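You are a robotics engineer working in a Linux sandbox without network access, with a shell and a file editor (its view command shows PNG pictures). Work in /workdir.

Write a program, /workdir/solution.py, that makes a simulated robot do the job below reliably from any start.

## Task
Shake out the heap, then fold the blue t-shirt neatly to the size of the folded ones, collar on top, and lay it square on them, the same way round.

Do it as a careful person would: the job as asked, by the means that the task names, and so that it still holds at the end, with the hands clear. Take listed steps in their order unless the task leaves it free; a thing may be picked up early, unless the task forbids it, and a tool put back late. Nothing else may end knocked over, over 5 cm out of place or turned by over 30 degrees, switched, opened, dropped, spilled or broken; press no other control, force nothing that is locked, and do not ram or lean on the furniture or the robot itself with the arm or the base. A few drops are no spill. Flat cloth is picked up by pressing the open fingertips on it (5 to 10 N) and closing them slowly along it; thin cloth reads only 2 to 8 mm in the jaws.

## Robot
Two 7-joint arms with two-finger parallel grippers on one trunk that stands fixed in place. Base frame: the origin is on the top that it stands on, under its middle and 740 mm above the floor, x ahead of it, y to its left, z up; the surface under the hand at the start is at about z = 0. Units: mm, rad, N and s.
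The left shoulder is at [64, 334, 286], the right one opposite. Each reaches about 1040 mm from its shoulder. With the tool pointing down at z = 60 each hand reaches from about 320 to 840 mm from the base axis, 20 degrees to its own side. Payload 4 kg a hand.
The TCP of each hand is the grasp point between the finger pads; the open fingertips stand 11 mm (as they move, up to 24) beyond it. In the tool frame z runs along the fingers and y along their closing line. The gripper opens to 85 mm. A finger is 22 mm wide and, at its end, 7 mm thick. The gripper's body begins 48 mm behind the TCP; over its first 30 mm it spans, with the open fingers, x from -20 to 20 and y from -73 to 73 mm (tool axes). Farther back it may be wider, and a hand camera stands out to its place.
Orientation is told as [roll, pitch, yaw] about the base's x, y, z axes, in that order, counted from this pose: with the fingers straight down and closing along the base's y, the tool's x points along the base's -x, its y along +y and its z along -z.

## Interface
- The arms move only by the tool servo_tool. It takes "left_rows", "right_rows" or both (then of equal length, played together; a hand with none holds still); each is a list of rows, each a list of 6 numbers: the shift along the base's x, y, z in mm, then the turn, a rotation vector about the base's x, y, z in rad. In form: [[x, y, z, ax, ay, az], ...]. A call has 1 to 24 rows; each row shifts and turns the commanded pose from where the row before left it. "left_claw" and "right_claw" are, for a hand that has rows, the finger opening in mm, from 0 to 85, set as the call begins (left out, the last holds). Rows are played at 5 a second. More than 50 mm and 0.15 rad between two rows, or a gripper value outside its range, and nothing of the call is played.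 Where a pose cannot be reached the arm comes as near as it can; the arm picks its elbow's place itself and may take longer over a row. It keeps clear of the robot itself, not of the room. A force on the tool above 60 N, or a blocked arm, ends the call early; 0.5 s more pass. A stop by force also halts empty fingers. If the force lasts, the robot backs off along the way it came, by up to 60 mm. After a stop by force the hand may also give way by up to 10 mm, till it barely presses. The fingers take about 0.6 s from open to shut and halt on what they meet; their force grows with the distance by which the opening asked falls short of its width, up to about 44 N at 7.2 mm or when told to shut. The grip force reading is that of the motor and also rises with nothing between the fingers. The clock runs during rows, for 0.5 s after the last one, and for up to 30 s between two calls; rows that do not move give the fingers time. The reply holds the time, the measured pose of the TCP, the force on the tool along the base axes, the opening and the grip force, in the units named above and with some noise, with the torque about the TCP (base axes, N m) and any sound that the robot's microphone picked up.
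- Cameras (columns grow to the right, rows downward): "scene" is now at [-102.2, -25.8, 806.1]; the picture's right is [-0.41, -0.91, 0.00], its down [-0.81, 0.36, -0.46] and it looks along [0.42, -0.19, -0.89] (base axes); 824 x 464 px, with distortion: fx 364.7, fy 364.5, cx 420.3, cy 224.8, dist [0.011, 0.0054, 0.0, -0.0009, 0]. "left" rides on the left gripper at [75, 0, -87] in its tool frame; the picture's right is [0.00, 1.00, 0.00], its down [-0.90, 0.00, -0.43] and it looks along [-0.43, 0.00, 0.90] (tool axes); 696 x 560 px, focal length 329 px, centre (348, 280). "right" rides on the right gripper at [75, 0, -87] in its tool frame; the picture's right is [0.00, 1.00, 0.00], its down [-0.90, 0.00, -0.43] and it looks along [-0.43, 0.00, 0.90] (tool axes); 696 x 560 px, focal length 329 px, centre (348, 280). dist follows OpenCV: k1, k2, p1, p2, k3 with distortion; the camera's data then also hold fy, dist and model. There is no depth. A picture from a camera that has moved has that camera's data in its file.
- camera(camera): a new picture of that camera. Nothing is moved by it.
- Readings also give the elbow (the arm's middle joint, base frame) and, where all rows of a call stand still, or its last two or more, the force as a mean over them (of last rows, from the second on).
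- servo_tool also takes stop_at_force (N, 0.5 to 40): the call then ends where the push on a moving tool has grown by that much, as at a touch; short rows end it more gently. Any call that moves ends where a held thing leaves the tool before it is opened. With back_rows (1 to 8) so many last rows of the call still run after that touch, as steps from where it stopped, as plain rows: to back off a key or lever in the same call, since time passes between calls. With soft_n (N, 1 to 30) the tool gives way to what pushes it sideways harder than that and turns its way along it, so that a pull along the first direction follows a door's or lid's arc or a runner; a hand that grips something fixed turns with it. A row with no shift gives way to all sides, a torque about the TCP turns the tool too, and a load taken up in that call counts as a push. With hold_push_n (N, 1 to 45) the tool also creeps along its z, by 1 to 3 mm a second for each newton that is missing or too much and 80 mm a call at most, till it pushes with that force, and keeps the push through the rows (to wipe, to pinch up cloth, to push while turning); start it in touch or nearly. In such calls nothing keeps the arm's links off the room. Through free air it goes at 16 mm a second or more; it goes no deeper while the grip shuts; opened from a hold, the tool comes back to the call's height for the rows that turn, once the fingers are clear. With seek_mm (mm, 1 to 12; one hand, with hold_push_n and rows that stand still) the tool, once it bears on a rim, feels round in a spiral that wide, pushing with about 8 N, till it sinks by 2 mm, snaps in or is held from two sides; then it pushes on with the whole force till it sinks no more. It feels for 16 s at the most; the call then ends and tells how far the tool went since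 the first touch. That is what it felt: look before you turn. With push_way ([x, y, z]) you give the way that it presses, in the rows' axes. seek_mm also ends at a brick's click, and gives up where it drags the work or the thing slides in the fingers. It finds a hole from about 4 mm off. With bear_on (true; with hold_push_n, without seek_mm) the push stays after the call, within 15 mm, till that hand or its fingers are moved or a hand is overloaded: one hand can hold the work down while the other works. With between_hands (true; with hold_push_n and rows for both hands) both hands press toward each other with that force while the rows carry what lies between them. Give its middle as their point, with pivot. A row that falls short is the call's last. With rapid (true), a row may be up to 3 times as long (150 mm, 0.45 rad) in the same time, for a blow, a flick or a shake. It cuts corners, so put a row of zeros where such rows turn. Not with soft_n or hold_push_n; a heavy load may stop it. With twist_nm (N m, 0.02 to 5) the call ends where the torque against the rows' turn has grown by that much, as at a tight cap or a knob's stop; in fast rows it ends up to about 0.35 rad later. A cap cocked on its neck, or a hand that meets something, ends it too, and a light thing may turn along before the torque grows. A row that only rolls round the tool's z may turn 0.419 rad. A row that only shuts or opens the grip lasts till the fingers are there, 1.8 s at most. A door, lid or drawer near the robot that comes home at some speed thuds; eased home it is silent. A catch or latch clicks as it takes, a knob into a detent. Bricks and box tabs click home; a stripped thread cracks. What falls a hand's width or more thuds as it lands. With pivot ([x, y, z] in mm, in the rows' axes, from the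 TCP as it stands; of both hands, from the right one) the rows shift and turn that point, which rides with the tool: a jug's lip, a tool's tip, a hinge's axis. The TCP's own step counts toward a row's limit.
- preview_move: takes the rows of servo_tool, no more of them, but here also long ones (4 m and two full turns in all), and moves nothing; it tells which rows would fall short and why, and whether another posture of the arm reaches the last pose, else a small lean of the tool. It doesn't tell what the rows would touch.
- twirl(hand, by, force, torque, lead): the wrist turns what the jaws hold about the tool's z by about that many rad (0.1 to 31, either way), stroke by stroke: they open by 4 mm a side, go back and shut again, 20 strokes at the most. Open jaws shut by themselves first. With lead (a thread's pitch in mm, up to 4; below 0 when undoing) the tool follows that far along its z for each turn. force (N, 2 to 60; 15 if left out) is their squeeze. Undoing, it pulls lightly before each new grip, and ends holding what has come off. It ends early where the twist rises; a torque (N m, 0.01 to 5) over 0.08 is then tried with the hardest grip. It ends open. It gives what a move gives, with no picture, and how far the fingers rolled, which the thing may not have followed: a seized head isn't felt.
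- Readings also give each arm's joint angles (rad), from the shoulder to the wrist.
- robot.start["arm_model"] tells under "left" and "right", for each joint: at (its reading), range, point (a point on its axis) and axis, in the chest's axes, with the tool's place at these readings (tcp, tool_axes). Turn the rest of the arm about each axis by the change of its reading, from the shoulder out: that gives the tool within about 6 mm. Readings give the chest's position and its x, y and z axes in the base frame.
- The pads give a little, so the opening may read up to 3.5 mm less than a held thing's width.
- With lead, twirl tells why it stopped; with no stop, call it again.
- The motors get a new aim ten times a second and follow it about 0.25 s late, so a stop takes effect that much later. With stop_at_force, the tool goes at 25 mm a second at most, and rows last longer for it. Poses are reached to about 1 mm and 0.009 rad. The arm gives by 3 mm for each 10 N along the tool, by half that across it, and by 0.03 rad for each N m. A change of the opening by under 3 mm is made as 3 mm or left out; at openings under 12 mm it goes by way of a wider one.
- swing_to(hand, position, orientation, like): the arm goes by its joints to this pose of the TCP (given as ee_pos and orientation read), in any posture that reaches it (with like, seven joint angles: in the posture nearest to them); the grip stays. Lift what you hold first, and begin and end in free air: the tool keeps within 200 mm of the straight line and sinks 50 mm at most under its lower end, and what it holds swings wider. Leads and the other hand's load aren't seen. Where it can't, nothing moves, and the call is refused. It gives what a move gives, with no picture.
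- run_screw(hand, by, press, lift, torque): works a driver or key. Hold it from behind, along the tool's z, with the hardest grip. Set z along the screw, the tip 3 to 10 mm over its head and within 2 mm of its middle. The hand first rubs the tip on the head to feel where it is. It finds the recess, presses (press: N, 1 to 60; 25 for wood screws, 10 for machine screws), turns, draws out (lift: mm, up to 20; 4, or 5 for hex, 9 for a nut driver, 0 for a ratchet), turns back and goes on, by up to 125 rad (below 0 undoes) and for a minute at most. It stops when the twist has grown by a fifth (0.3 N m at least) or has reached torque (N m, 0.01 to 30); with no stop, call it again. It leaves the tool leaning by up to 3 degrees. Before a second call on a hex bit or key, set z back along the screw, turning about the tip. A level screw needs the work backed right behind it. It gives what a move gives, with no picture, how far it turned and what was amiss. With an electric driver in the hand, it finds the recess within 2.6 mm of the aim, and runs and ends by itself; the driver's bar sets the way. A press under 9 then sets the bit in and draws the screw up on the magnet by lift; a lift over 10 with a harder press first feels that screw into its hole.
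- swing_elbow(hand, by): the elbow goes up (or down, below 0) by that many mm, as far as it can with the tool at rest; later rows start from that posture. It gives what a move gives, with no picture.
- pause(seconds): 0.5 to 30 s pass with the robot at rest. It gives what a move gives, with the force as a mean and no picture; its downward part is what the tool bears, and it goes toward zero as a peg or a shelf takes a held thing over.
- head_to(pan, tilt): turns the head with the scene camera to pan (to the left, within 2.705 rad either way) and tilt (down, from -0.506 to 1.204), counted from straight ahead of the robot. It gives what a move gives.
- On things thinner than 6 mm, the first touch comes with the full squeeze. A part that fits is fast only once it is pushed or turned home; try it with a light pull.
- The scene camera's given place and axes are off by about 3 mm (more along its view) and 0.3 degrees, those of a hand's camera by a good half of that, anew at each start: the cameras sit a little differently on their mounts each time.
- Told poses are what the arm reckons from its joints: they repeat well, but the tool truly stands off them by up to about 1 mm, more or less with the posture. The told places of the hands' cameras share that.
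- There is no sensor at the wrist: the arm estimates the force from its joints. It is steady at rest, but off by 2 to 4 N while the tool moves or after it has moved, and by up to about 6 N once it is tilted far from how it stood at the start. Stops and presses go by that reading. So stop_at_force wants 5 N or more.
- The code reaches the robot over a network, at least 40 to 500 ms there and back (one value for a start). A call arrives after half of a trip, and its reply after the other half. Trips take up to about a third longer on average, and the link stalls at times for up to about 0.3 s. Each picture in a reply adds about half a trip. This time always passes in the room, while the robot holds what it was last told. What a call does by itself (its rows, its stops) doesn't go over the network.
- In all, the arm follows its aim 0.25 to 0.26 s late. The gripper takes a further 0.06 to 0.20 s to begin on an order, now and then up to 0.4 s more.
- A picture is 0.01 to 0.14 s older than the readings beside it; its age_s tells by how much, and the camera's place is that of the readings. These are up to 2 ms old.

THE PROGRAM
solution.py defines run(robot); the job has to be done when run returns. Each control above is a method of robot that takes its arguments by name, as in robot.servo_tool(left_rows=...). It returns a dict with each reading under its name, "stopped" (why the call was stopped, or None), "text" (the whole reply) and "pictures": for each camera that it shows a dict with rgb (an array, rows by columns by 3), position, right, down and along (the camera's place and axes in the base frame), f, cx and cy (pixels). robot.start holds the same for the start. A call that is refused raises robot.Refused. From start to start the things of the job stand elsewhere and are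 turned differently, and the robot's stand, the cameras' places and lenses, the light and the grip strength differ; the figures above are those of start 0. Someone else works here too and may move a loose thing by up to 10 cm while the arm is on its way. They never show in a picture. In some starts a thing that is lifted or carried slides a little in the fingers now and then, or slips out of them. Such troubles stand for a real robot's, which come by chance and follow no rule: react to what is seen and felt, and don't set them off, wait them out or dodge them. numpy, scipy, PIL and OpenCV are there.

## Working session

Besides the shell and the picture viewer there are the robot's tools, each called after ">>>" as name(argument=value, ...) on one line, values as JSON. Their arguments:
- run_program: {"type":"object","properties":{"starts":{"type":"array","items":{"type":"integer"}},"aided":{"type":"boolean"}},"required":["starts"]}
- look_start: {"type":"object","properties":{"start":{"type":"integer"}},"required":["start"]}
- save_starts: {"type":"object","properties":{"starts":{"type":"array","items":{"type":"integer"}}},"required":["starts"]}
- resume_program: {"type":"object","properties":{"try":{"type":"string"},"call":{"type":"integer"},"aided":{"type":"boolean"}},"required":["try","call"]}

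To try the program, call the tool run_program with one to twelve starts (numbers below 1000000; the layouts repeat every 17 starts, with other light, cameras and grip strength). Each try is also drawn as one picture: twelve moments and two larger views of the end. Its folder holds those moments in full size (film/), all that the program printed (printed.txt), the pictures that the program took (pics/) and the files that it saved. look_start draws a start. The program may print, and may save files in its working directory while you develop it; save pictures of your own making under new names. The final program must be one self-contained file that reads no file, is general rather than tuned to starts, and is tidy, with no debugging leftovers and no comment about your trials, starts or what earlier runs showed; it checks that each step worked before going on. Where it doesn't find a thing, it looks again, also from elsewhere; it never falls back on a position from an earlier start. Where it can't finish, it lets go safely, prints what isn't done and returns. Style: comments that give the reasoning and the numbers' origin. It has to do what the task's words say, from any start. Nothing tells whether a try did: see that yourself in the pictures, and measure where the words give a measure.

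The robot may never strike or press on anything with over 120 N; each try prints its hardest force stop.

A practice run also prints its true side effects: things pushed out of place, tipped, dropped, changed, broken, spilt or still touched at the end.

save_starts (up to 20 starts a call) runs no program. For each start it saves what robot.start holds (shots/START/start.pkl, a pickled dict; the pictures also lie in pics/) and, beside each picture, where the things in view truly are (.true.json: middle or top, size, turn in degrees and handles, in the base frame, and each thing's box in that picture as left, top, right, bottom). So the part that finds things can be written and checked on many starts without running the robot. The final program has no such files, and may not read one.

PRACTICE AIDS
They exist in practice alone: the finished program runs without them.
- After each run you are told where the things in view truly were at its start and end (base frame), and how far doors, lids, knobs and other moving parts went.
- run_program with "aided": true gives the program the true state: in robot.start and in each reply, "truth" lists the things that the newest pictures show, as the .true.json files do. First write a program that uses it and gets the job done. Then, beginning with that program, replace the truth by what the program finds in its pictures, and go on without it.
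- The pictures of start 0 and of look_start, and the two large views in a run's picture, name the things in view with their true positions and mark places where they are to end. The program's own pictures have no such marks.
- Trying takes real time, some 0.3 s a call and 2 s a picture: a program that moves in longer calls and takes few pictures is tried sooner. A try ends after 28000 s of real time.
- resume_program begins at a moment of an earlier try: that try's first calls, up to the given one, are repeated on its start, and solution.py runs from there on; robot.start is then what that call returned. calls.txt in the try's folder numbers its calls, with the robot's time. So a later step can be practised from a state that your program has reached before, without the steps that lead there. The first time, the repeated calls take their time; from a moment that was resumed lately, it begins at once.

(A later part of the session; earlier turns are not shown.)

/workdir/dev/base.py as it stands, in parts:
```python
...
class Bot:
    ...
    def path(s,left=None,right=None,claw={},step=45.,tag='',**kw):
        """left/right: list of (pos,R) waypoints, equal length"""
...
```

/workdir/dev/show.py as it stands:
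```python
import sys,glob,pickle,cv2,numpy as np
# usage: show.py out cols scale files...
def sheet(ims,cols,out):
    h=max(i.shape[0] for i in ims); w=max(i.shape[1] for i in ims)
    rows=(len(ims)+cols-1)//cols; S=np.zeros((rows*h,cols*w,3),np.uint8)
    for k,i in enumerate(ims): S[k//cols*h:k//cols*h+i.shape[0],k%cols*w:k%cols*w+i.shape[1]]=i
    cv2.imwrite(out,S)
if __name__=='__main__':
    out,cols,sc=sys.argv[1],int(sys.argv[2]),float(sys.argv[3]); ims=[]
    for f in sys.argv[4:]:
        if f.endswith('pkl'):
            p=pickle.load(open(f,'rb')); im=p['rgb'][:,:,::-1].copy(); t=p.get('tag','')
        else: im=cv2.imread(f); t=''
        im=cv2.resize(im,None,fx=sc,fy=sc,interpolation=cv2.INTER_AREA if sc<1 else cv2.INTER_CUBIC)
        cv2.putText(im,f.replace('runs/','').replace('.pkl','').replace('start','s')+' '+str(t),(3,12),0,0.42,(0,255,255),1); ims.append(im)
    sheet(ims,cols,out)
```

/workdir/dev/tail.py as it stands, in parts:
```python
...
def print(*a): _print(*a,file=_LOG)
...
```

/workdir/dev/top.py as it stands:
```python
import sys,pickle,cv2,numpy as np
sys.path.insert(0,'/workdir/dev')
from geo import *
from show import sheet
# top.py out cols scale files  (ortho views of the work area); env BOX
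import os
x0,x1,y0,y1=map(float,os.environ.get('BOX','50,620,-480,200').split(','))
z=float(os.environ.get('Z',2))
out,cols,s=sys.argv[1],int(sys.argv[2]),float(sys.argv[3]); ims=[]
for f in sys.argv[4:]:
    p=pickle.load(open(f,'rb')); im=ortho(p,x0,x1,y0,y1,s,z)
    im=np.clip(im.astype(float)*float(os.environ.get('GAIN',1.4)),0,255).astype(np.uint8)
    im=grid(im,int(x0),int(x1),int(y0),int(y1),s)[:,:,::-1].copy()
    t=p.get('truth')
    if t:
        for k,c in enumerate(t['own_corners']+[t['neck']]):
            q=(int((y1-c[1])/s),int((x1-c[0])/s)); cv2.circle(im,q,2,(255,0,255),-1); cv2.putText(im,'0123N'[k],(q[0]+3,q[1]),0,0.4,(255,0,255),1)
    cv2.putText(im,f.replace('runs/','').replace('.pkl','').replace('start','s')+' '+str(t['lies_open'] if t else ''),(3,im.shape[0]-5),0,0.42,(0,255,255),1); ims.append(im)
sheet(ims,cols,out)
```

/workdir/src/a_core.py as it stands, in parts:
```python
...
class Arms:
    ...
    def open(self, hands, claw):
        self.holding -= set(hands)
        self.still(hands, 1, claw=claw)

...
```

```bash
cd /workdir; for s in 0 1 2 3 5 6 7 9 10 12 13 16; do echo "=== $s"; grep -E "^(pile|length|diagonal|printed|laid|near|ends|start)|Trouble:|REFUSED|STOP" runs/022_start$s/log.txt | cut -c1-210; done
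```

```text
=== 0
pile [380.7 309.1] 9.659893989562988 210.0156707763672 237.71731567382812 42.0 0.9904029416218838 [34.2 -3. ]
length 290.2204524214477
length 490.98370462249045
diagonal 0.5058823529411764 1 [ 394.7 -243.1] 114.18461559768082 57348.0
length 539.5054790289789
diagonal 0.788235294117647 1 [ 270.5 -314.8] 139.33557130130208 119744.0
length 502.52276439731065
diagonal 1.0 -1 [324.   39.2] 38.50776002789379 106544.0
printed 3488
laid [420.6  79.4] 1.2801978588094283 room 1.7802578715317168 collar 0.8192771084337349 near [ 2.  1.  3.  2.  1.  0. -1. -1.  2.  2.  3. -3. -0.  0. -1.]
near {'left': array([187., -48.]), 'right': array([ 282.7, -389.3])} [array([-236.3,  122.1]), array([-148.3,  465.5])]
start 0
ends [  7.1 476.7] -88.31056059797423 111.86293561649805 box -93.11404945114793 117.28073311655096 0.5520544523378912 484.9340253068625
<run_path>.Trouble: the cloth left the right hand
=== 1
pile [352.6 193.3] 8.583621978759766 210.15528869628906 238.5954132080078 41.0 0.9774830150703072 [34.2 -3.1]
length 273.2761627918511
length 516.9088637986905
diagonal 0.9764705882352941 1 [ 279.7 -331.9] 129.5828656204813 96880.0
length 515.3313777122482
diagonal 0.6588235294117647 -1 [363.3 -32. ] 37.67477960077628 98312.0
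length 539.3134940241333
diagonal 0.9058823529411765 -1 [280.2 -52.1] 51.280244923886514 111920.0
printed 0
laid [446.4  48.9] 4.852889153579601 room -53.49531135271263 collar 0.7469879518072289 near [  4.   1.  -2.  -5.  -9. -14. -18. -22. -17.  -6. -10. -14. -15. -21. -26.]
printed 0
length 514.940907534908
diagonal 0.788235294117647 -1 [327.7  -2. ] 46.81277542579427 105980.0
printed 2352
laid [447.4  56.1] 0.5647146076731687 room -19.217307717794256 collar 0.8072289156626506 near [-7. -3. -0.  0.  1.  0.  1.  2.  8.  4. -2. -3. -3. -3. -5.]
printed 2512
<run_path>.Trouble: the shirt would not come round
=== 2
pile [384.9 298.2] -4.969741821289068 206.02024841308594 234.2765350341797 51.0 0.9633958532464469 [ 31.9 -12.4]
length 294.8787129194524
length 497.5228478503148
diagonal 1.0 1 [ 268.1 -321.7] 134.56720055776202 131876.0
length 503.2447363440222
diagonal 0.8470588235294118 -1 [351.7 -13.4] 56.05527738637577 72812.0
length 379.9252185910727
length 536.5012779366086
diagonal 0.8470588235294118 1 [ 353.5 -273.5] 134.48868558374255 78980.0
length 485.14887669406886
diagonal 0.611764705882353 -1 [400.2  15.3] 26.359281316010662 92392.0
<run_path>.Trouble: the shirt would not come round
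=== 3
pile [278. 387.] -1.4033418597069752e-14 218.0 252.0 25.0 0.9535394635392904 [ 35.4 -12.3]
length 266.69286898857587
length 425.7851797428451
length 406.3302669647875
length 415.3539424901772
length 438.11312542878596
length 443.216424591444
diagonal 0.5411764705882353 1 [ 283.8 -261.2] 119.76252980509231 74264.0
length 406.276944374098
length 459.2756969320994
diagonal 0.6588235294117647 1 [ 315.7 -328.4] 128.36889072975896 60932.0
length 470.7514341485256
diagonal 0.8823529411764706 -1 [249.4  51.6] 43.505531537152144 105180.0
printed 0
laid [395.7  98.2] 2.940623092516237 room -49.10272561146485 collar 0.8072289156626506 near [-5. -1.  1.  1.  1. -1.  1. -1.  2. -0.  1.  2.  0. -0. -1.]
printed 0
length 537.4465335603286
diagonal 0.9529411764705882 -1 [282.4  92.2] 44.3175389762604 101324.0
printed 4448
laid [376.  108.8] 1.2030369494440176 room -15.042524053017985 collar 0.8674698795180723 near [-5. -4. -0.  1.  2.  1.  0. -1.  8.  7.  6.  5.  3. -0. -1.]
printed 5200
<run_path>.Trouble: the shirt would not come round
=== 5
pile [372.9 251.6] 11.309932708740236 201.29281616210938 229.21897888183594 54.0 0.9798731410073183 [33.5 -2.5]
length 281.86293808670894
length 505.6355178345706
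diagonal 1.0 1 [ 279.3 -325.5] 136.77491009402 117896.0
length 500.32895419839207
diagonal 0.6588235294117647 -1 [423.3   5.9] 22.638618485625233 90620.0
length 549.5745732248824
diagonal 1.0 -1 [273.3 -20.8] 50.862987277394886 118848.0
printed 0
laid [443.2  80.5] 4.044264025677361 room -35.328441216406304 collar 0.963855421686747 near [ 3.  4.  3.  1. -0.  0. -1. -2.  6.  4.  2.  0.  1. -1. -3.]
printed 16
length 519.8214886550877
diagonal 1.0 -1 [335.6  47.4] 38.704709053225244 112384.0
printed 3360
laid [446.5  80.1] 3.12253673722071 room -30.993460173203857 collar 1.0 near [ 2.  0.  3.  3.  1. -1. -1. -2.  9.  9.  9.  6.  4.  4.  1.]
printed 3936
<run_path>.Trouble: the shirt would not come round
=== 6
pile [313.2 197. ] -16.26020812988284 211.67999267578125 239.4399871826172 37.0 0.8953201977940644 [ 29.6 -18.3]
length 274.7787475550704
length 469.01410334352187
diagonal 0.5058823529411764 1 [ 383.  -368.6] 140.17799349573454 68484.0
length 549.3979676825712
diagonal 0.7764705882352941 1 [ 296.2 -391.2] 136.0228276793673 97052.0
length 511.19594262419054
diagonal 0.7294117647058823 -1 [385.  -36.3] 31.734191637251737 82024.0
printed 0
laid [438.3   1.1] -2.88492806735358 room -12.04299534653319 collar 0.5783132530120482 near [-129. -149. -170. -191. -213. -234. -256. -279. -286. -260. -232. -203. -175. -148. -123.]
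printed 0
length 338.03282260785136
length 474.4768335538065
diagonal 0.6470588235294118 1 [ 361.  -404.8] 142.12226877336303 76732.0
<run_path>.Trouble: the shirt would not come round
=== 7
pile [330.2 305.3] -12.171455383300804 216.67788696289062 244.521728515625 35.0 0.955904602545095 [ 32. -17.]
length 270.43301741216266
length 492.1974548049944
diagonal 0.8705882352941177 1 [ 304.1 -324.6] 139.52315818144444 93864.0
length 501.09077328679433
diagonal 0.7294117647058823 -1 [357.3  20.4] 40.10470073538289 93496.0
printed 0
laid [405.5  49.4] 21.87234659754298 room -156.11409401625133 collar 0.6626506024096386 near [-100. -112. -124. -136. -148. -150. -147. -149. -140. -111.  -83.  -55.  -28.  -15.  -30.]
printed 0
length 354.2098865784871
length 476.25270155613526
diagonal 0.9411764705882353 1 [ 336.5 -366.4] 152.29887694256757 105800.0
length 503.52768023607894
diagonal 0.4588235294117647 1 [ 450.7 -392.3] 157.6147171232231 68132.0
<run_path>.Trouble: the shirt would not come round
=== 9
pile [331.5 231.3] -7.815284729003911 209.95147705078125 236.99037170410156 45.0 0.9882733736145138 [ 32.2 -12.8]
length 281.1072502855871
length 492.4823061393583
diagonal 1.0 1 [ 295.  -311.6] 139.1507049921991 102008.0
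length 532.056625292943
diagonal 0.8705882352941177 -1 [366.7  -1.8] 34.8722701867628 97056.0
printed 3520
laid [376.2  38.8] 24.393608754781226 room -133.1893322041708 collar 0.4457831325301205 near [   2.   -2.  -11.  -29.  -52.  -75.  -99. -123. -131. -115.  -99.  -69.  -39.  -12.  -12.]
printed 3616
length 552.2104530963123
diagonal 0.7647058823529411 -1 [320.1  12.8] 45.04654768963789 102692.0
printed 0
laid [445.1  72.1] 3.289630569301512 room -41.34153338403098 collar 0.8192771084337349 near [  4.   2.   0.   0.  -1.  -6. -11. -14.  -5.   1.  -1.  -4.  -6.  -8. -10.]
printed 0
length 524.2840039957694
diagonal 0.8941176470588236 -1 [316.4  33.3] 41.09707297090327 119444.0
printed 4128
laid [423.2  68.5] 5.084403752667171 room -34.115293087723785 collar 0.7951807228915663 near [ 0.  1.  2.  2.  1. -0. -1.  0.  2.  1.  1.  2.  1. -1. -2.]
printed 3296
<run_path>.Trouble: the shirt would not come round
=== 10
pile [334.  238.3] 3.3664605617523193 206.82586669921875 235.48912048339844 47.0 0.9521323618154959 [33.  -6.8]
length 297.5930202893765
length 503.6658789313518
diagonal 1.0 1 [ 269.9 -294.1] 135.42018504996287 107100.0
length 511.9432201016228
diagonal 0.7176470588235294 -1 [315.1 -27.2] 66.52425328802869 62988.0
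length 376.97121510843033
length 508.8860048563044
diagonal 0.49411764705882355 1 [ 370.6 -298.1] 140.3558689635063 55104.0
length 533.6670280827088
diagonal 0.5529411764705883 1 [ 412.4 -402.2] 147.78815267590164 63904.0
<run_path>.Trouble: the shirt would not come round
=== 12
pile [346.5 244. ] 2.2025983333587646 210.84706115722656 237.830078125 43.0 0.9218891443486018 [33.7 -7.1]
length 424.3217673584117
length 484.52761987464567
diagonal 0.9882352941176471 -1 [257.1 -41.1] 53.640721016243596 99836.0
printed 0
laid [422.   38.1] 4.826771093284146 room -31.30254542048249 collar 1.0 near [ -28.  -42.  -57.  -72.  -87. -103. -120. -132. -130. -105.  -84.  -67.  -60.  -63.  -69.]
printed 0
length 514.965688016138
diagonal 0.8941176470588236 -1 [323.8  41.6] 39.79771780095239 96640.0
printed 3808
laid [420.4  52.1] 5.659537982151889 room -36.41687813932231 collar 1.0 near [ 2.  1.  1.  0. -0. -1.  1. -1.  7.  3.  2.  1.  0.  1. -2.]
printed 6784
length 538.9867806913139
diagonal 0.8941176470588236 -1 [314.4  11.5] 44.3420195630622 98256.0
printed 0
laid [443.2  76.3] -4.143344421944704 room -12.373997047071043 collar 0.8313253012048193 near [-2. -0.  0. -1. -1.  1. -0.  0. -1. -3. -3. -2. -3. -3. -3.]
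near {'left': array([192., -52.]), 'right': array([ 267.6, -376.4])} [array([-241.3,  146.1]), array([-142.5,  464.2])]
start 12
ends [  8.6 479.8] -97.68992045448142 104.35860549450838 box -109.62076707452113 110.13080206332793 0.17731533961180654 482.53848081884826
ends [312.1 517.2] -104.60400741404305 121.84513191961773 box -107.9150022180136 128.2503655556926 309.33881936554377 518.155383598285
=== 13
pile [374.6 290. ] 1.060911774635315 209.92767333984375 239.58995056152344 42.0 0.9863409412963947 [33.8 -8.4]
length 278.5724803512904
length None
length 484.3468286002949
diagonal 0.9411764705882353 1 [ 289.9 -326.2] 136.6860777644758 114800.0
length 514.83291921328
diagonal 0.9176470588235294 -1 [313.1  30.4] 38.68761403807396 98480.0
printed 16
laid [435.   78.1] 2.477732673013048 room -24.51476396112946 collar 0.9397590361445783 near [ 6.  4.  4.  1. -1. -1. -3. -5.  2. -2. -1. -1. -2. -2. -3.]
printed 0
length 517.4745051594537
diagonal 1.0 -1 [314.6  60. ] 39.08233997678601 100248.0
printed 3520
laid [418.1  74.9] 3.458556858946133 room -15.715352819664531 collar 0.9518072289156626 near [ 3.  3.  2.  0.  1. -1. -2. -5.  5.  4.  1. -1. -1. -4. -9.]
printed 3168
length 536.9954174663765
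diagonal 0.9058823529411765 -1 [315.2  67.7] 40.42776587266135 113296.0
printed 0
laid [426.1  69.4] 2.1282734074406324 room -12.741809941866904 collar 0.8795180722891566 near [  3.   3.   1.  -2.  -4.  -9. -15. -21. -13.   1.  -4.  -6.  -7.  -5.  -6.]
near {'left': array([188.9, -72.9]), 'right': array([ 318. , -398.5])} [array([-242.4,  133.4]), array([-125.4,  463.6])]
start 13
ends [  3.2 478.1] -87.49331420485376 110.96767716192298 box -99.83957444680502 117.19303650878592 -2.8151651263912307 481.22233508357783
ends [-17.1 209.9] -93.6916899314216 123.31732180939655 box -97.79357238998269 136.47711643290853 -33.5236699341898 212.00277323956198
<run_path>.Trouble: the cloth left the right hand
=== 16
pile [329.8 203.5] -9.46232604980471 212.12911987304688 239.80259704589844 38.0 0.9273071399629755 [ 31.8 -14.7]
length 270.97288241866727
length 494.4663252061897
diagonal 0.8823529411764706 1 [ 296.3 -347.3] 139.42394214933967 119252.0
length 518.2307973459527
diagonal 0.49411764705882355 -1 [400.2  33.5] 42.76688598766659 80292.0
length 524.1533342545016
diagonal 0.9411764705882353 1 [ 267.8 -343.3] 135.56215021907366 111832.0
length 518.0240475808498
diagonal 0.6823529411764706 -1 [378.2 -30.6] 47.77334052663481 65740.0
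<run_path>.Trouble: the shirt would not come round
```

View /workdir/runs/022_start12/film.png

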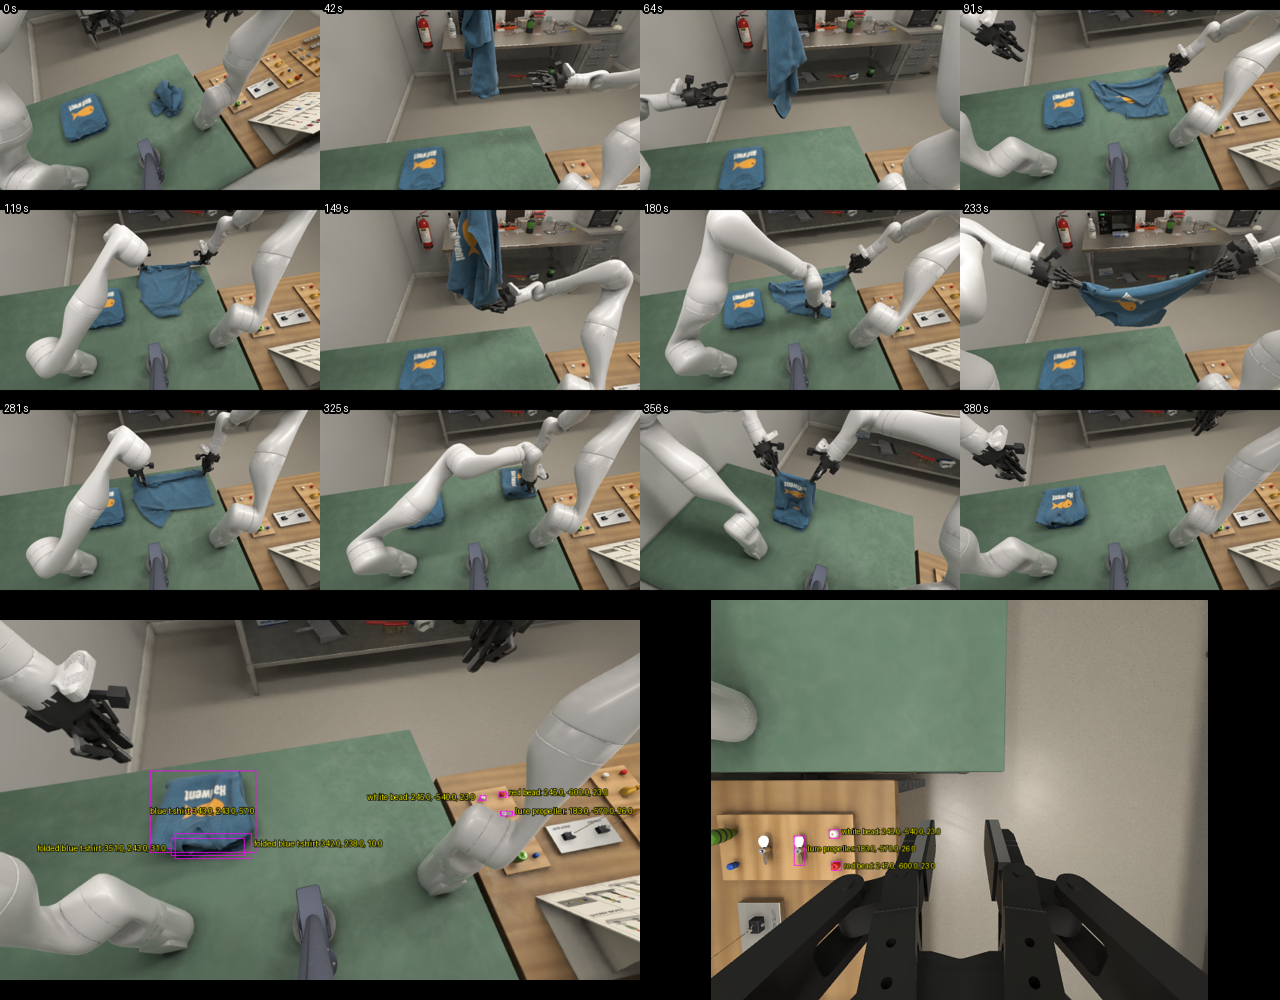

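```bash
cd /workdir; cat > dev/pick.py <<'E'
import sys,glob,pickle
# pick.py run tag [camera] -> files
run,tags=sys.argv[1],sys.argv[2].split(','); cam=sys.argv[3] if len(sys.argv)>3 else 'scene'
for d in sorted(glob.glob(f'/workdir/runs/{run}*'),key=lambda d:int(d.split('start')[1])):
    for f in sorted(glob.glob(d+f'/p*_{cam}.pkl')):
        if pickle.load(open(f,'rb'))['tag'] in tags: print(f.replace('/workdir/',''))
E
F=$(python3 dev/pick.py 022 take_sleeve); echo $F | wc -w; BOX=120,600,-480,160 Z=2 python3 dev/top.py /tmp/a.png 6 2.2 $(echo "$F" | head -24); BOX=120,600,-480,160 Z=2 python3 dev/top.py /tmp/b.png 6 2.2 $(echo "$F" | tail -n +25)
```

```text
46
```

View /tmp/a.png

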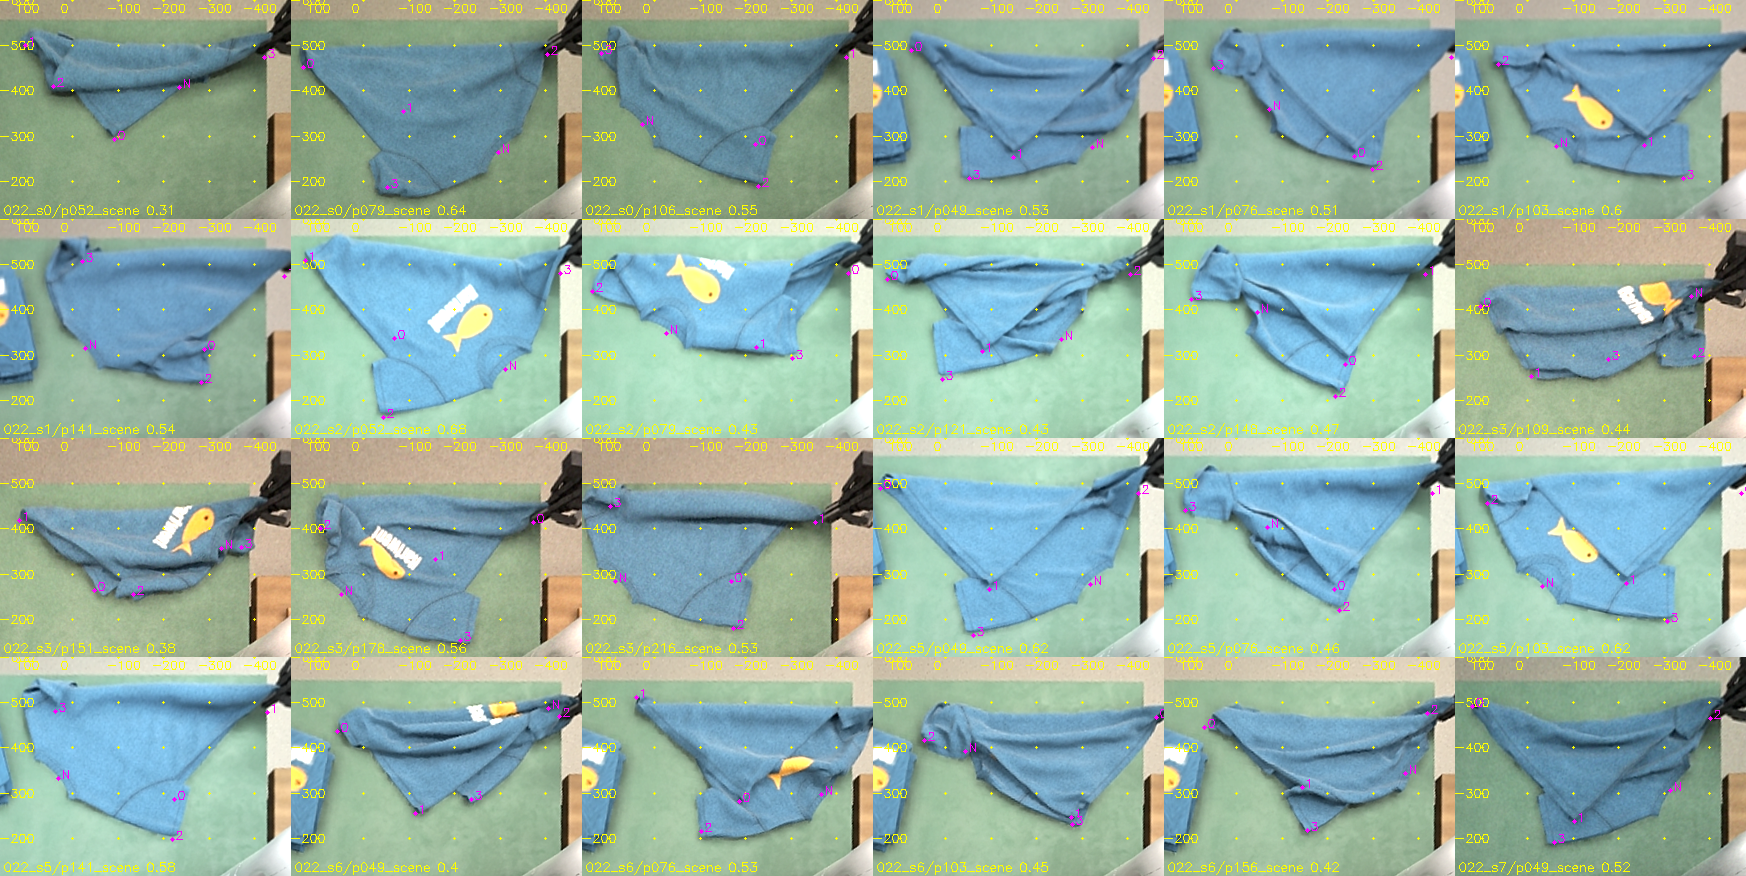

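View /tmp/b.png

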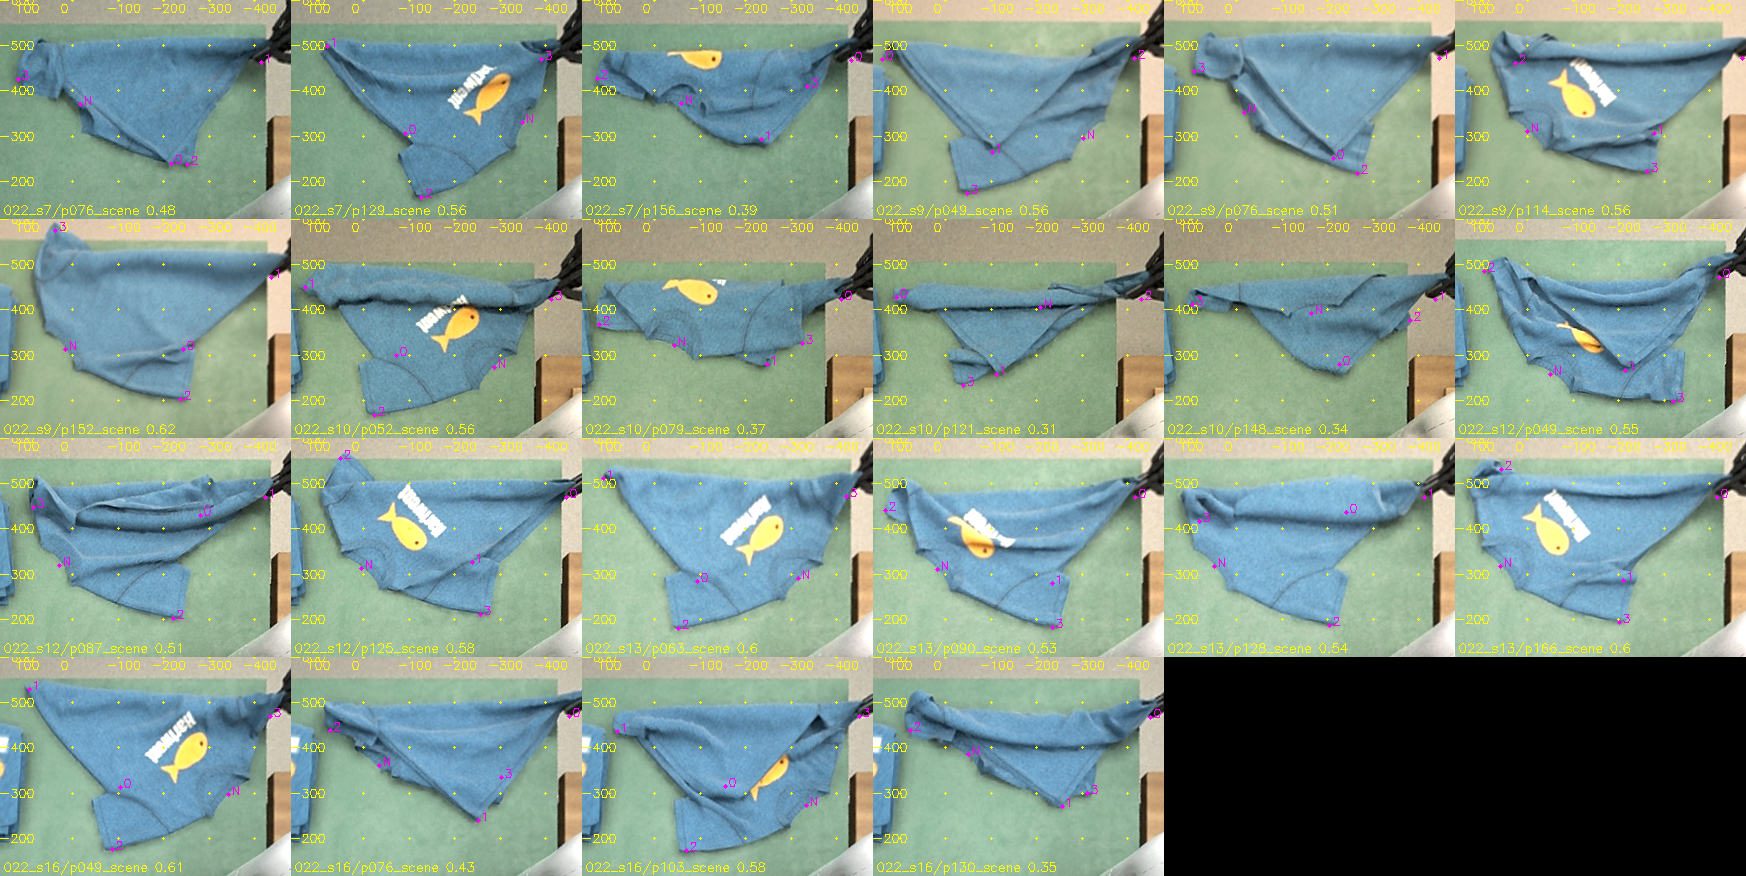

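```bash
cd /workdir; F=$(python3 dev/pick.py 022 lay_open); echo $F | wc -w; BOX=100,640,-480,160 Z=2 python3 dev/top.py /tmp/a.png 6 2.2 $F; F=$(python3 dev/pick.py 022 fold_far_side,fold_near_side,fold_half,transfer); echo "$F" | wc -l; BOX=100,640,-480,160 Z=4 python3 dev/top.py /tmp/b.png 5 1.7 $F
```

```text
18
22
```

View /tmp/a.png

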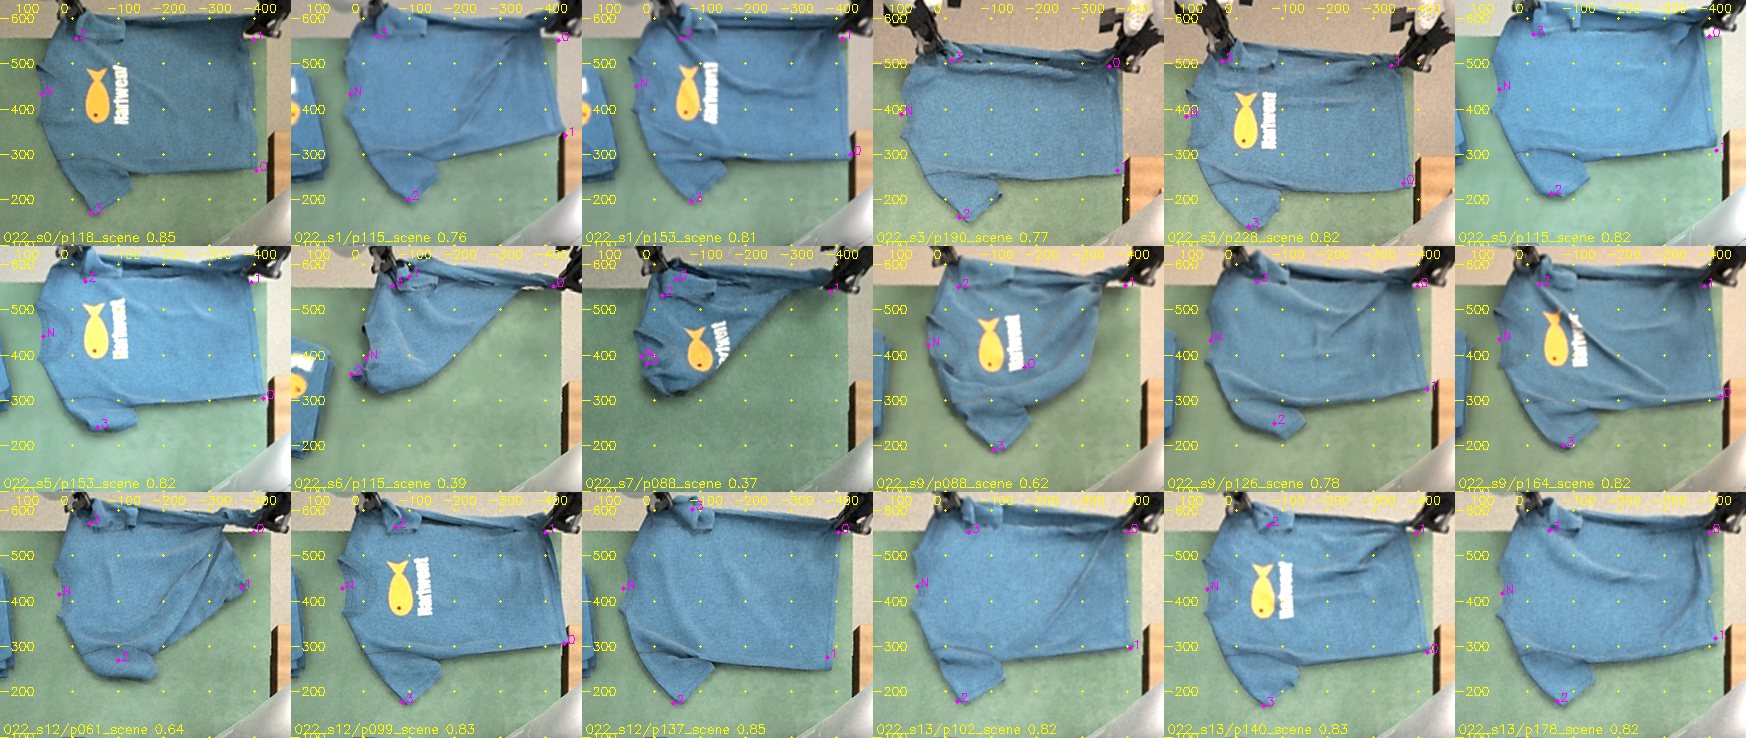

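View /tmp/b.png

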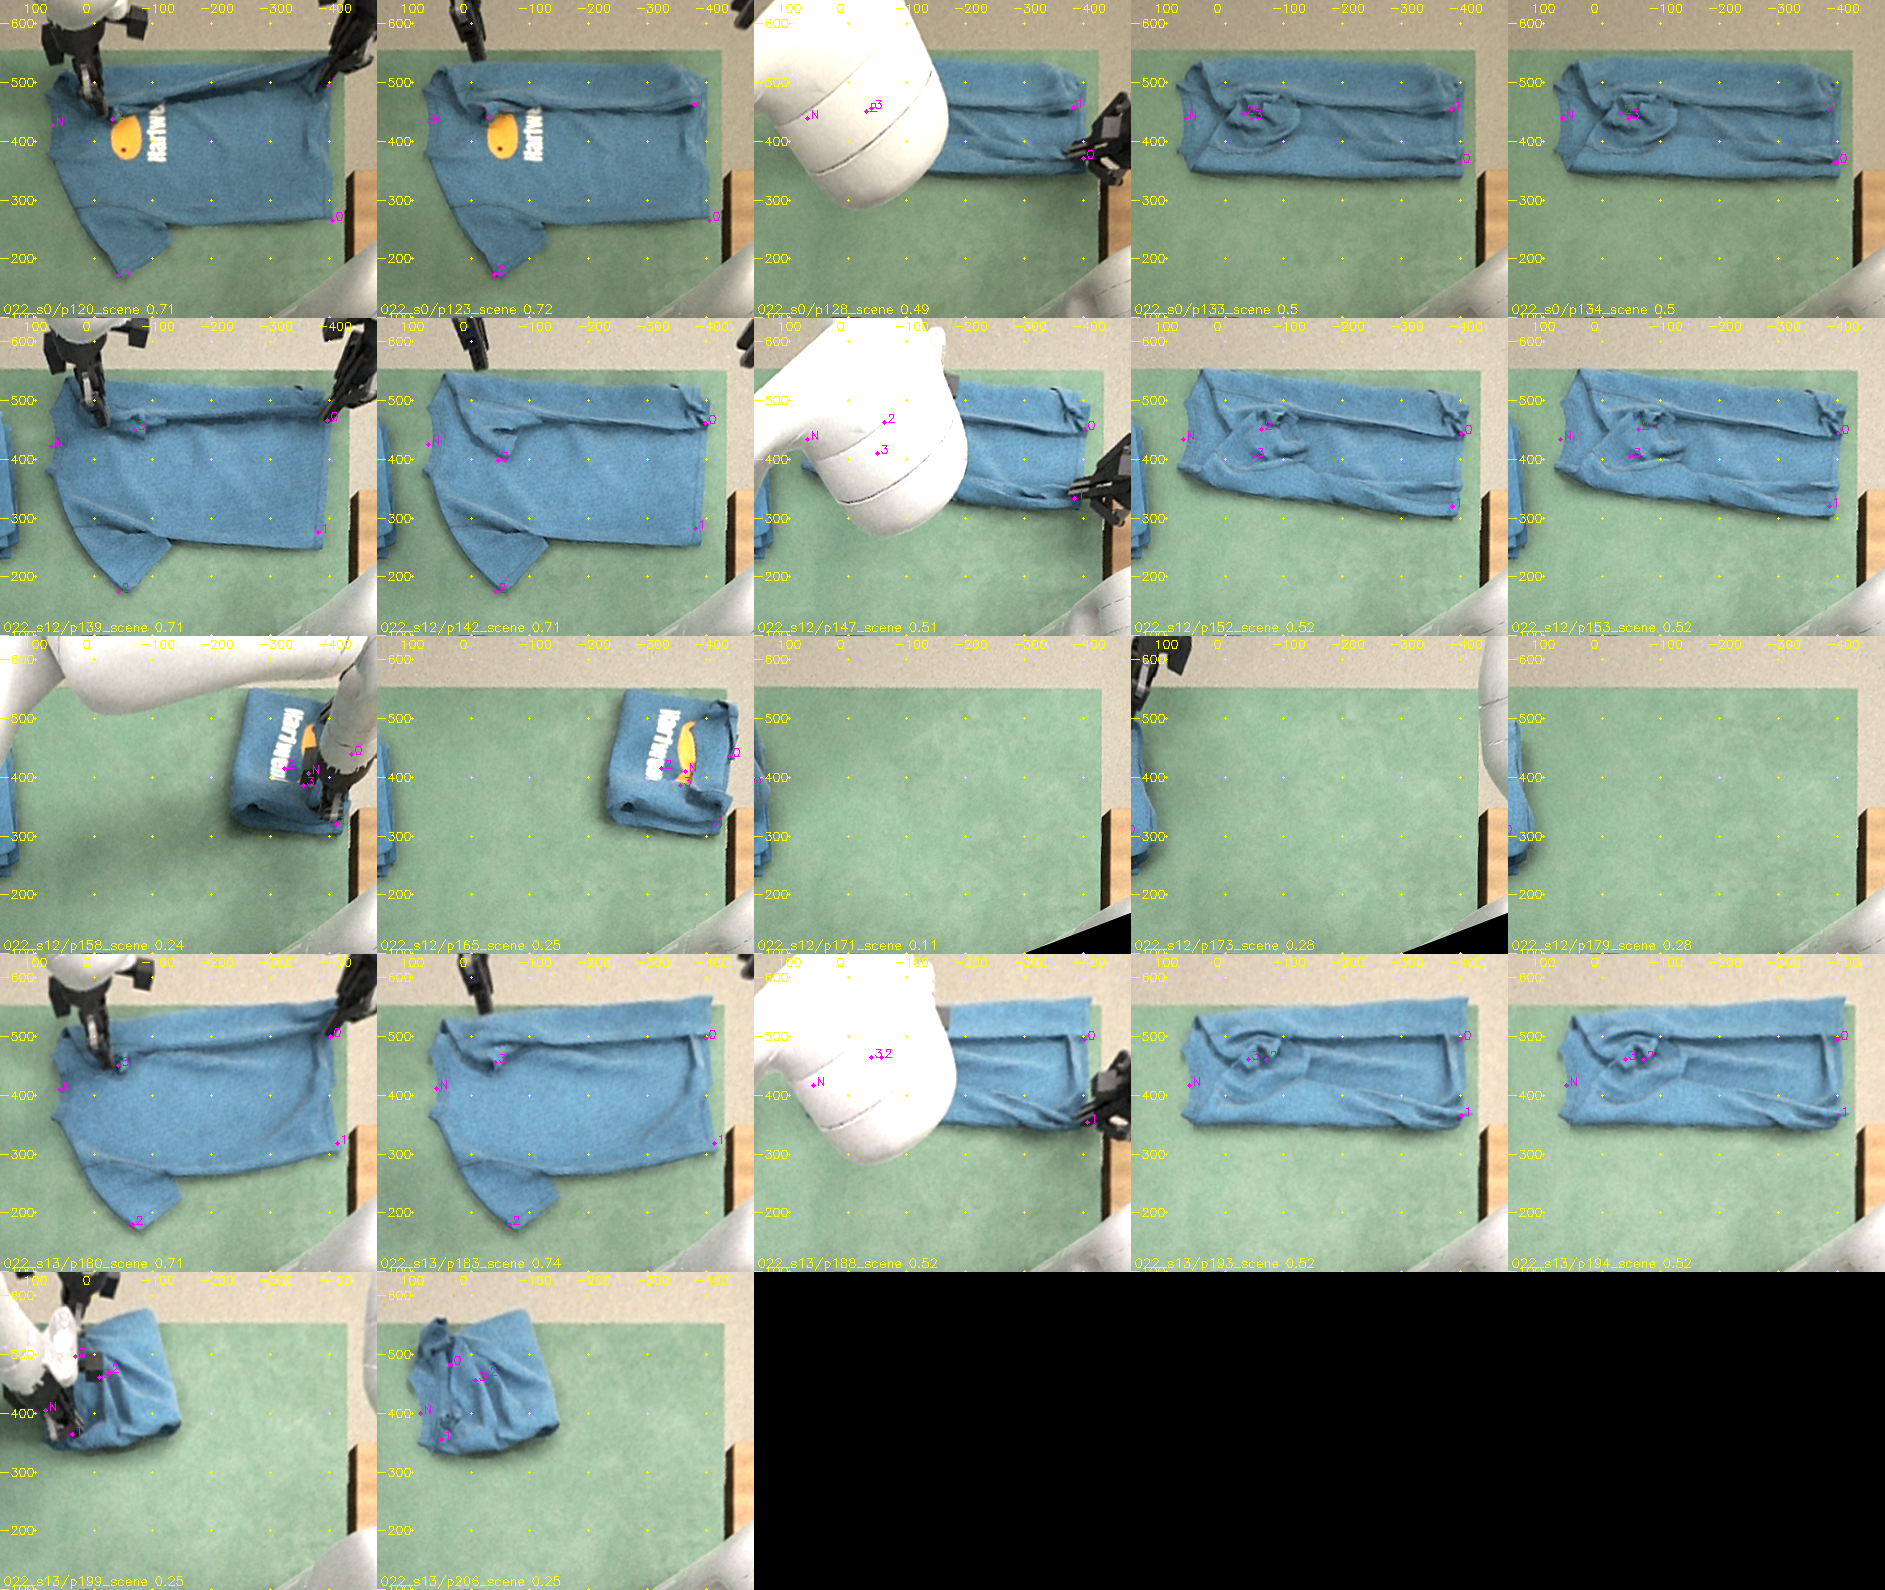

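```bash
cd /workdir; ls runs/022_start12/*left.pkl runs/022_start13/*left.pkl | tail -8; python3 - <<'E'
import pickle,cv2,numpy as np,sys
sys.path.insert(0,'dev')
from show import sheet
ims=[]
for f,box in (('runs/022_start12/p164_left.pkl',(200,0,500,300)),('runs/022_start12/p181_left.pkl',(200,50,500,350)),('runs/022_start13/p205_left.pkl',(200,50,500,350)),
  ('runs/022_start12/p158_scene.pkl',(440,90,590,240)),('runs/022_start12/p171_scene.pkl',(330,100,550,320)),('runs/022_start12/p173_scene.pkl',(350,130,550,330)),
  ('runs/022_start12/p179_scene.pkl',(180,180,350,350)),('runs/022_start12/p153_scene.pkl',(330,80,580,330)),('runs/022_start13/p206_scene.pkl',(320,130,470,280))):
    im=pickle.load(open(f,'rb'))['rgb'][box[1]:box[3],box[0]:box[2],::-1]
    ims.append(cv2.resize(im,(520,520),interpolation=cv2.INTER_CUBIC))
sheet(ims,3,'/tmp/a.png')
E
grep -A70 "== fold_half" runs/022_start13/log.txt | grep -v "truth" | cut -c1-200; grep -A14 "== fold_half" runs/022_start0/log.txt | cut -c1-200
```

```text
runs/022_start13/p008_left.pkl
runs/022_start13/p034_left.pkl
runs/022_start13/p036_left.pkl
runs/022_start13/p039_left.pkl
runs/022_start13/p048_left.pkl
runs/022_start13/p050_left.pkl
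runs/022_start13/p053_left.pkl
runs/022_start13/p205_left.pkl
== fold_half @193 [False]
no state Can't pickle <class '<run_path>.Axes'>: import of module '<run_path>' failed
#194 camera t None real 3325 {'camera': 'scene'} 0 
ends [  3.2 478.1] -87.49331420485376 110.96767716192298 box -99.83957444680502 117.19303650878592 -2.8151651263912307 481.22233508357783
#195 servo_tool t 394.5 real 3331 {'left_claw': 32, 'right_claw': 32} 22 
      l [380.7, -398.0, 30.6] F [1.0, -0.2, 3.4] op 32.3 0.1 [1.0, 1.3, -0.3, 0.7, 0.1, 0.9, 0.4]
      r [529.1, -391.9, 28.7] F [1.3, 0.6, 4.4] op 31.5 0.4 [-0.5, 0.8, -0.4, 1.7, 0.0, 0.7, 1.8]
#196 servo_tool t 395.8 real 3338 {'hold_push_n': 6, 'push_way': [0, 0, -1]} 3 
      l [380.8, -397.9, 30.3] F [0.93, 0.18, 4.41] op 32.3 0.5 [1.0, 1.3, -0.3, 0.7, 0.1, 0.9, 0.4]
      r [529.2, -391.9, 28.5] F [0.94, 0.55, 5.47] op 31.5 0.6 [-0.5, 0.8, -0.4, 1.7, 0.0, 0.7, 1.8]
#197 servo_tool t 398.6 real 3353 {'hold_push_n': 6, 'push_way': [0, 0, -1], 'left_claw': 0, 'right_claw': 0} 3 
      l [380.6, -398.9, 31.1] F [0.24, -0.73, 6.31] op 3.6 24.1 [1.0, 1.2, -0.3, 0.7, 0.1, 0.9, 0.4]
      r [530.0, -391.5, 29.4] F [1.06, 0.11, 6.11] op 5.2 14.8 [-0.5, 0.8, -0.4, 1.7, 0.0, 0.7, 1.8]
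#198 servo_tool t 402.3 real 3382 {} 15 
      l [364.7, 36.9, 36.5] F [-0.8, -3.5, 6.3] op 3.6 23.8 [0.2, 0.7, -0.5, 2.2, 0.1, 0.1, 0.9]
      r [515.1, 44.6, 39.4] F [0.5, -2.2, 9.1] op 4.4 24.0 [0.4, 0.9, -0.3, 1.5, 0.1, 0.7, 1.0]
#199 camera t None real 3385 {'camera': 'scene'} 0 
#200 servo_tool t 405.0 real 3402 {'left_claw': 28, 'right_claw': 28} 1 
      l [365.2, 36.9, 37.0] F [-0.69, -1.67, 1.63] op 27.5 0.1 [0.2, 0.7, -0.5, 2.2, 0.1, 0.1, 0.9]
      r [515.5, 46.1, 41.7] F [1.59, -0.38, 2.71] op 28.3 0.2 [0.4, 0.9, -0.3, 1.5, 0.1, 0.7, 1.0]
#201 servo_tool t 406.6 real 3410 {} 4 
      l [364.6, 37.6, 164.6] F [-1.1, -1.6, -1.5] op 27.5 0.1 [-0.0, 0.4, -0.8, 2.1, 0.0, 0.5, 0.9]
      r [512.8, 42.8, 165.7] F [1.4, 0.4, -0.2] op 28.3 0.0 [0.4, 0.7, -0.4, 1.4, 0.0, 0.9, 1.0]
#202 swing_to t 410.1 real 3415 {'hand': 'left', 'position': [470.0, 330.0, 330.0], 'orientation': [0.0, 0.35, 1.57], 'like': [-0.5, 0.5, -0.5, 1.5, -0.3, 1.3, 1.6]} 0 
      l [469.1, 330.1, 329.6] F [-0.8, -2.2, 0.0] op 27.5 0.1 [-0.6, 0.3, -0.5, 1.5, -0.2, 1.4, 1.7]
#203 swing_to t 414.1 real 3417 {'hand': 'right', 'position': [470.0, -480.0, 330.0], 'orientation': [0.0, 0.35, -1.57], 'like': [-0.5, 0.5, -0.5, 1.5, -0.3, 1.3, 1.6]} 0 
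      r [469.4, -479.9, 329.3] F [1.5, 0.3, 0.9] op 28.3 0.1 [-0.8, 0.5, -0.4, 1.3, -0.1, 1.6, 2.0]
== transfer @203 [1, True, False]
no state Can't pickle <class '<run_path>.Axes'>: import of module '<run_path>' failed
#204 servo_tool t 417.2 real 3419 {} 8 
      l [430.9, 9.4, 340.9] F [0.2, -0.2, -0.5] op 27.5 0.0 [0.2, 0.4, -0.6, 1.3, 0.1, 1.4, 0.8]
#205 camera t None real 3420 {'camera': 'left'} 0 
#206 camera t None real 3421 {'camera': 'scene'} 0 
ends [-17.1 209.9] -93.6916899314216 123.31732180939655 box -97.79357238998269 136.47711643290853 -33.5236699341898 212.00277323956198
#207 servo_tool t 422.9 real 3433 {'left_claw': 32, 'right_claw': 32} 17 
      l [361.2, -133.0, 31.6] F [1.0, 0.3, 9.2] op 31.9 0.9 [1.5, 0.9, 0.4, 1.7, 0.2, 0.5, -1.5]
      r [536.1, -126.6, 29.1] F [1.2, 0.7, -0.1] op 32.3 0.1 [0.1, 1.2, -0.6, 1.0, 0.4, 1.5, 2.6]
#208 servo_tool t 424.2 real 3443 {'hold_push_n': 6, 'push_way': [0, 0, -1]} 3 
      l [361.2, -132.8, 32.0] F [1.07, -0.09, 7.09] op 31.9 0.6 [1.5, 0.9, 0.4, 1.7, 0.2, 0.5, -1.5]
      r [536.1, -126.6, 25.9] F [0.49, -0.15, 4.14] op 32.3 0.0 [0.1, 1.2, -0.6, 1.0, 0.4, 1.5, 2.6]
#209 servo_tool t 426.5 real 3466 {'hold_push_n': 6, 'push_way': [0, 0, -1], 'left_claw': 0, 'right_claw': 0} 3 
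      l [360.8, -133.1, 31.7] F [0.93, 0.65, 6.09] op 5.2 14.8 [1.5, 0.9, 0.4, 1.7, 0.2, 0.5, -1.5]
      r [538.1, -126.1, 26.4] F [3.07, -0.37, 6.19] op 0.0 18.4 [0.1, 1.2, -0.6, 1.0, 0.4, 1.5, 2.6]
Traceback (most recent call last):
  File "solution.py", line 820, in run
    if not STATES and 'experiment' not in globals(): _run(r)
                                                     ~~~~^^^
  File "solution.py", line 760, in run
    job.transfer(axes, end, across, toward)
    ~~~~~~~~~~~~^^^^^^^^^^^^^^^^^^^^^^^^^^^
  File "solution.py", line 810, in g
    try: return f(self,*a,**k)
                ~^^^^^^^^^^^^^
  File "solution.py", line 712, in transfer
    spots = self.pinch_end(axes, start, sides, across)
  File "solution.py", line 688, in pinch_end
    arms.pinch({h: (axes.out(spots[h]), bearing(ways[h])) for h in HANDS}, lean=27 if across else 15)
    ~~~~~~~~~~^^^^^^^^^^^^^^^^^^^^^^^^^^^^^^^^^^^^^^^^^^^^^^^^^^^^^^^^^^^^^^^^^^^^^^^^^^^^^^^^^^^^^^^
  File "solution.py", line 183, in pinch
    self.check_hold()
    ~~~~~~~~~~~~~~~^^
  File "solution.py", line 107, in check_hold
    raise Trouble(f'the cloth left the {hand} hand')
<run_path>.Trouble: the cloth left the right hand

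== fold_half @133 [False]
no state Can't pickle <class '<run_path>.Axes'>: import of module '<run_path>' failed
#134 camera t None real 2790 {'camera': 'scene'} 0 
      truth [[364.0, -399.0, 17.0], [454.0, -384.0, 19.0], [447.0, -31.0, 4.0], [439.0, -45.0, 36.0]] [439.0, 68.0, 2.0] 0.5 45.0
ends [  7.1 476.7] -88.31056059797423 111.86293561649805 box -93.11404945114793 117.28073311655096 0.5520544523378912 484.9340253068625
#135 servo_tool t 292.0 real 2799 {'left_claw': 32, 'right_claw': 32} 21 
      l [366.7, -385.9, 29.4] F [1.8, 0.4, 1.3] op 32.0 0.1 [1.0, 1.2, -0.3, 0.7, 0.2, 0.9, 0.4]
      r [519.3, -381.3, 28.6] F [-0.6, -1.1, 2.0] op 32.0 0.0 [-0.5, 0.8, -0.4, 1.7, 0.0, 0.7, 1.8]
#136 servo_tool t 293.4 real 2809 {'hold_push_n': 6, 'push_way': [0, 0, -1]} 3 
      l [366.8, -386.1, 29.0] F [2.74, 0.66, 4.27] op 32.0 0.7 [1.0, 1.2, -0.3, 0.7, 0.2, 0.9, 0.4]
      r [519.5, -381.7, 27.0] F [-0.96, -1.34, 3.85] op 32.0 0.3 [-0.5, 0.8, -0.4, 1.7, 0.0, 0.7, 1.8]
#137 servo_tool t 299.6 real 2855 {'hold_push_n': 6, 'push_way': [0, 0, -1], 'left_claw': 0, 'right_claw': 0} 3 
      l [366.3, -387.2, 29.4] F [1.79, 1.16, 6.06] op 4.3 8.1 [1.0, 1.2, -0.3, 0.7, 0.2, 0.9, 0.4]
      r [519.2, -381.8, 27.5] F [-1.39, -1.63, 5.93] op 0.0 34.1 [-0.5, 0.8, -0.4, 1.7, 0.0, 0.7, 1.8]
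Traceback (most recent call last):
```

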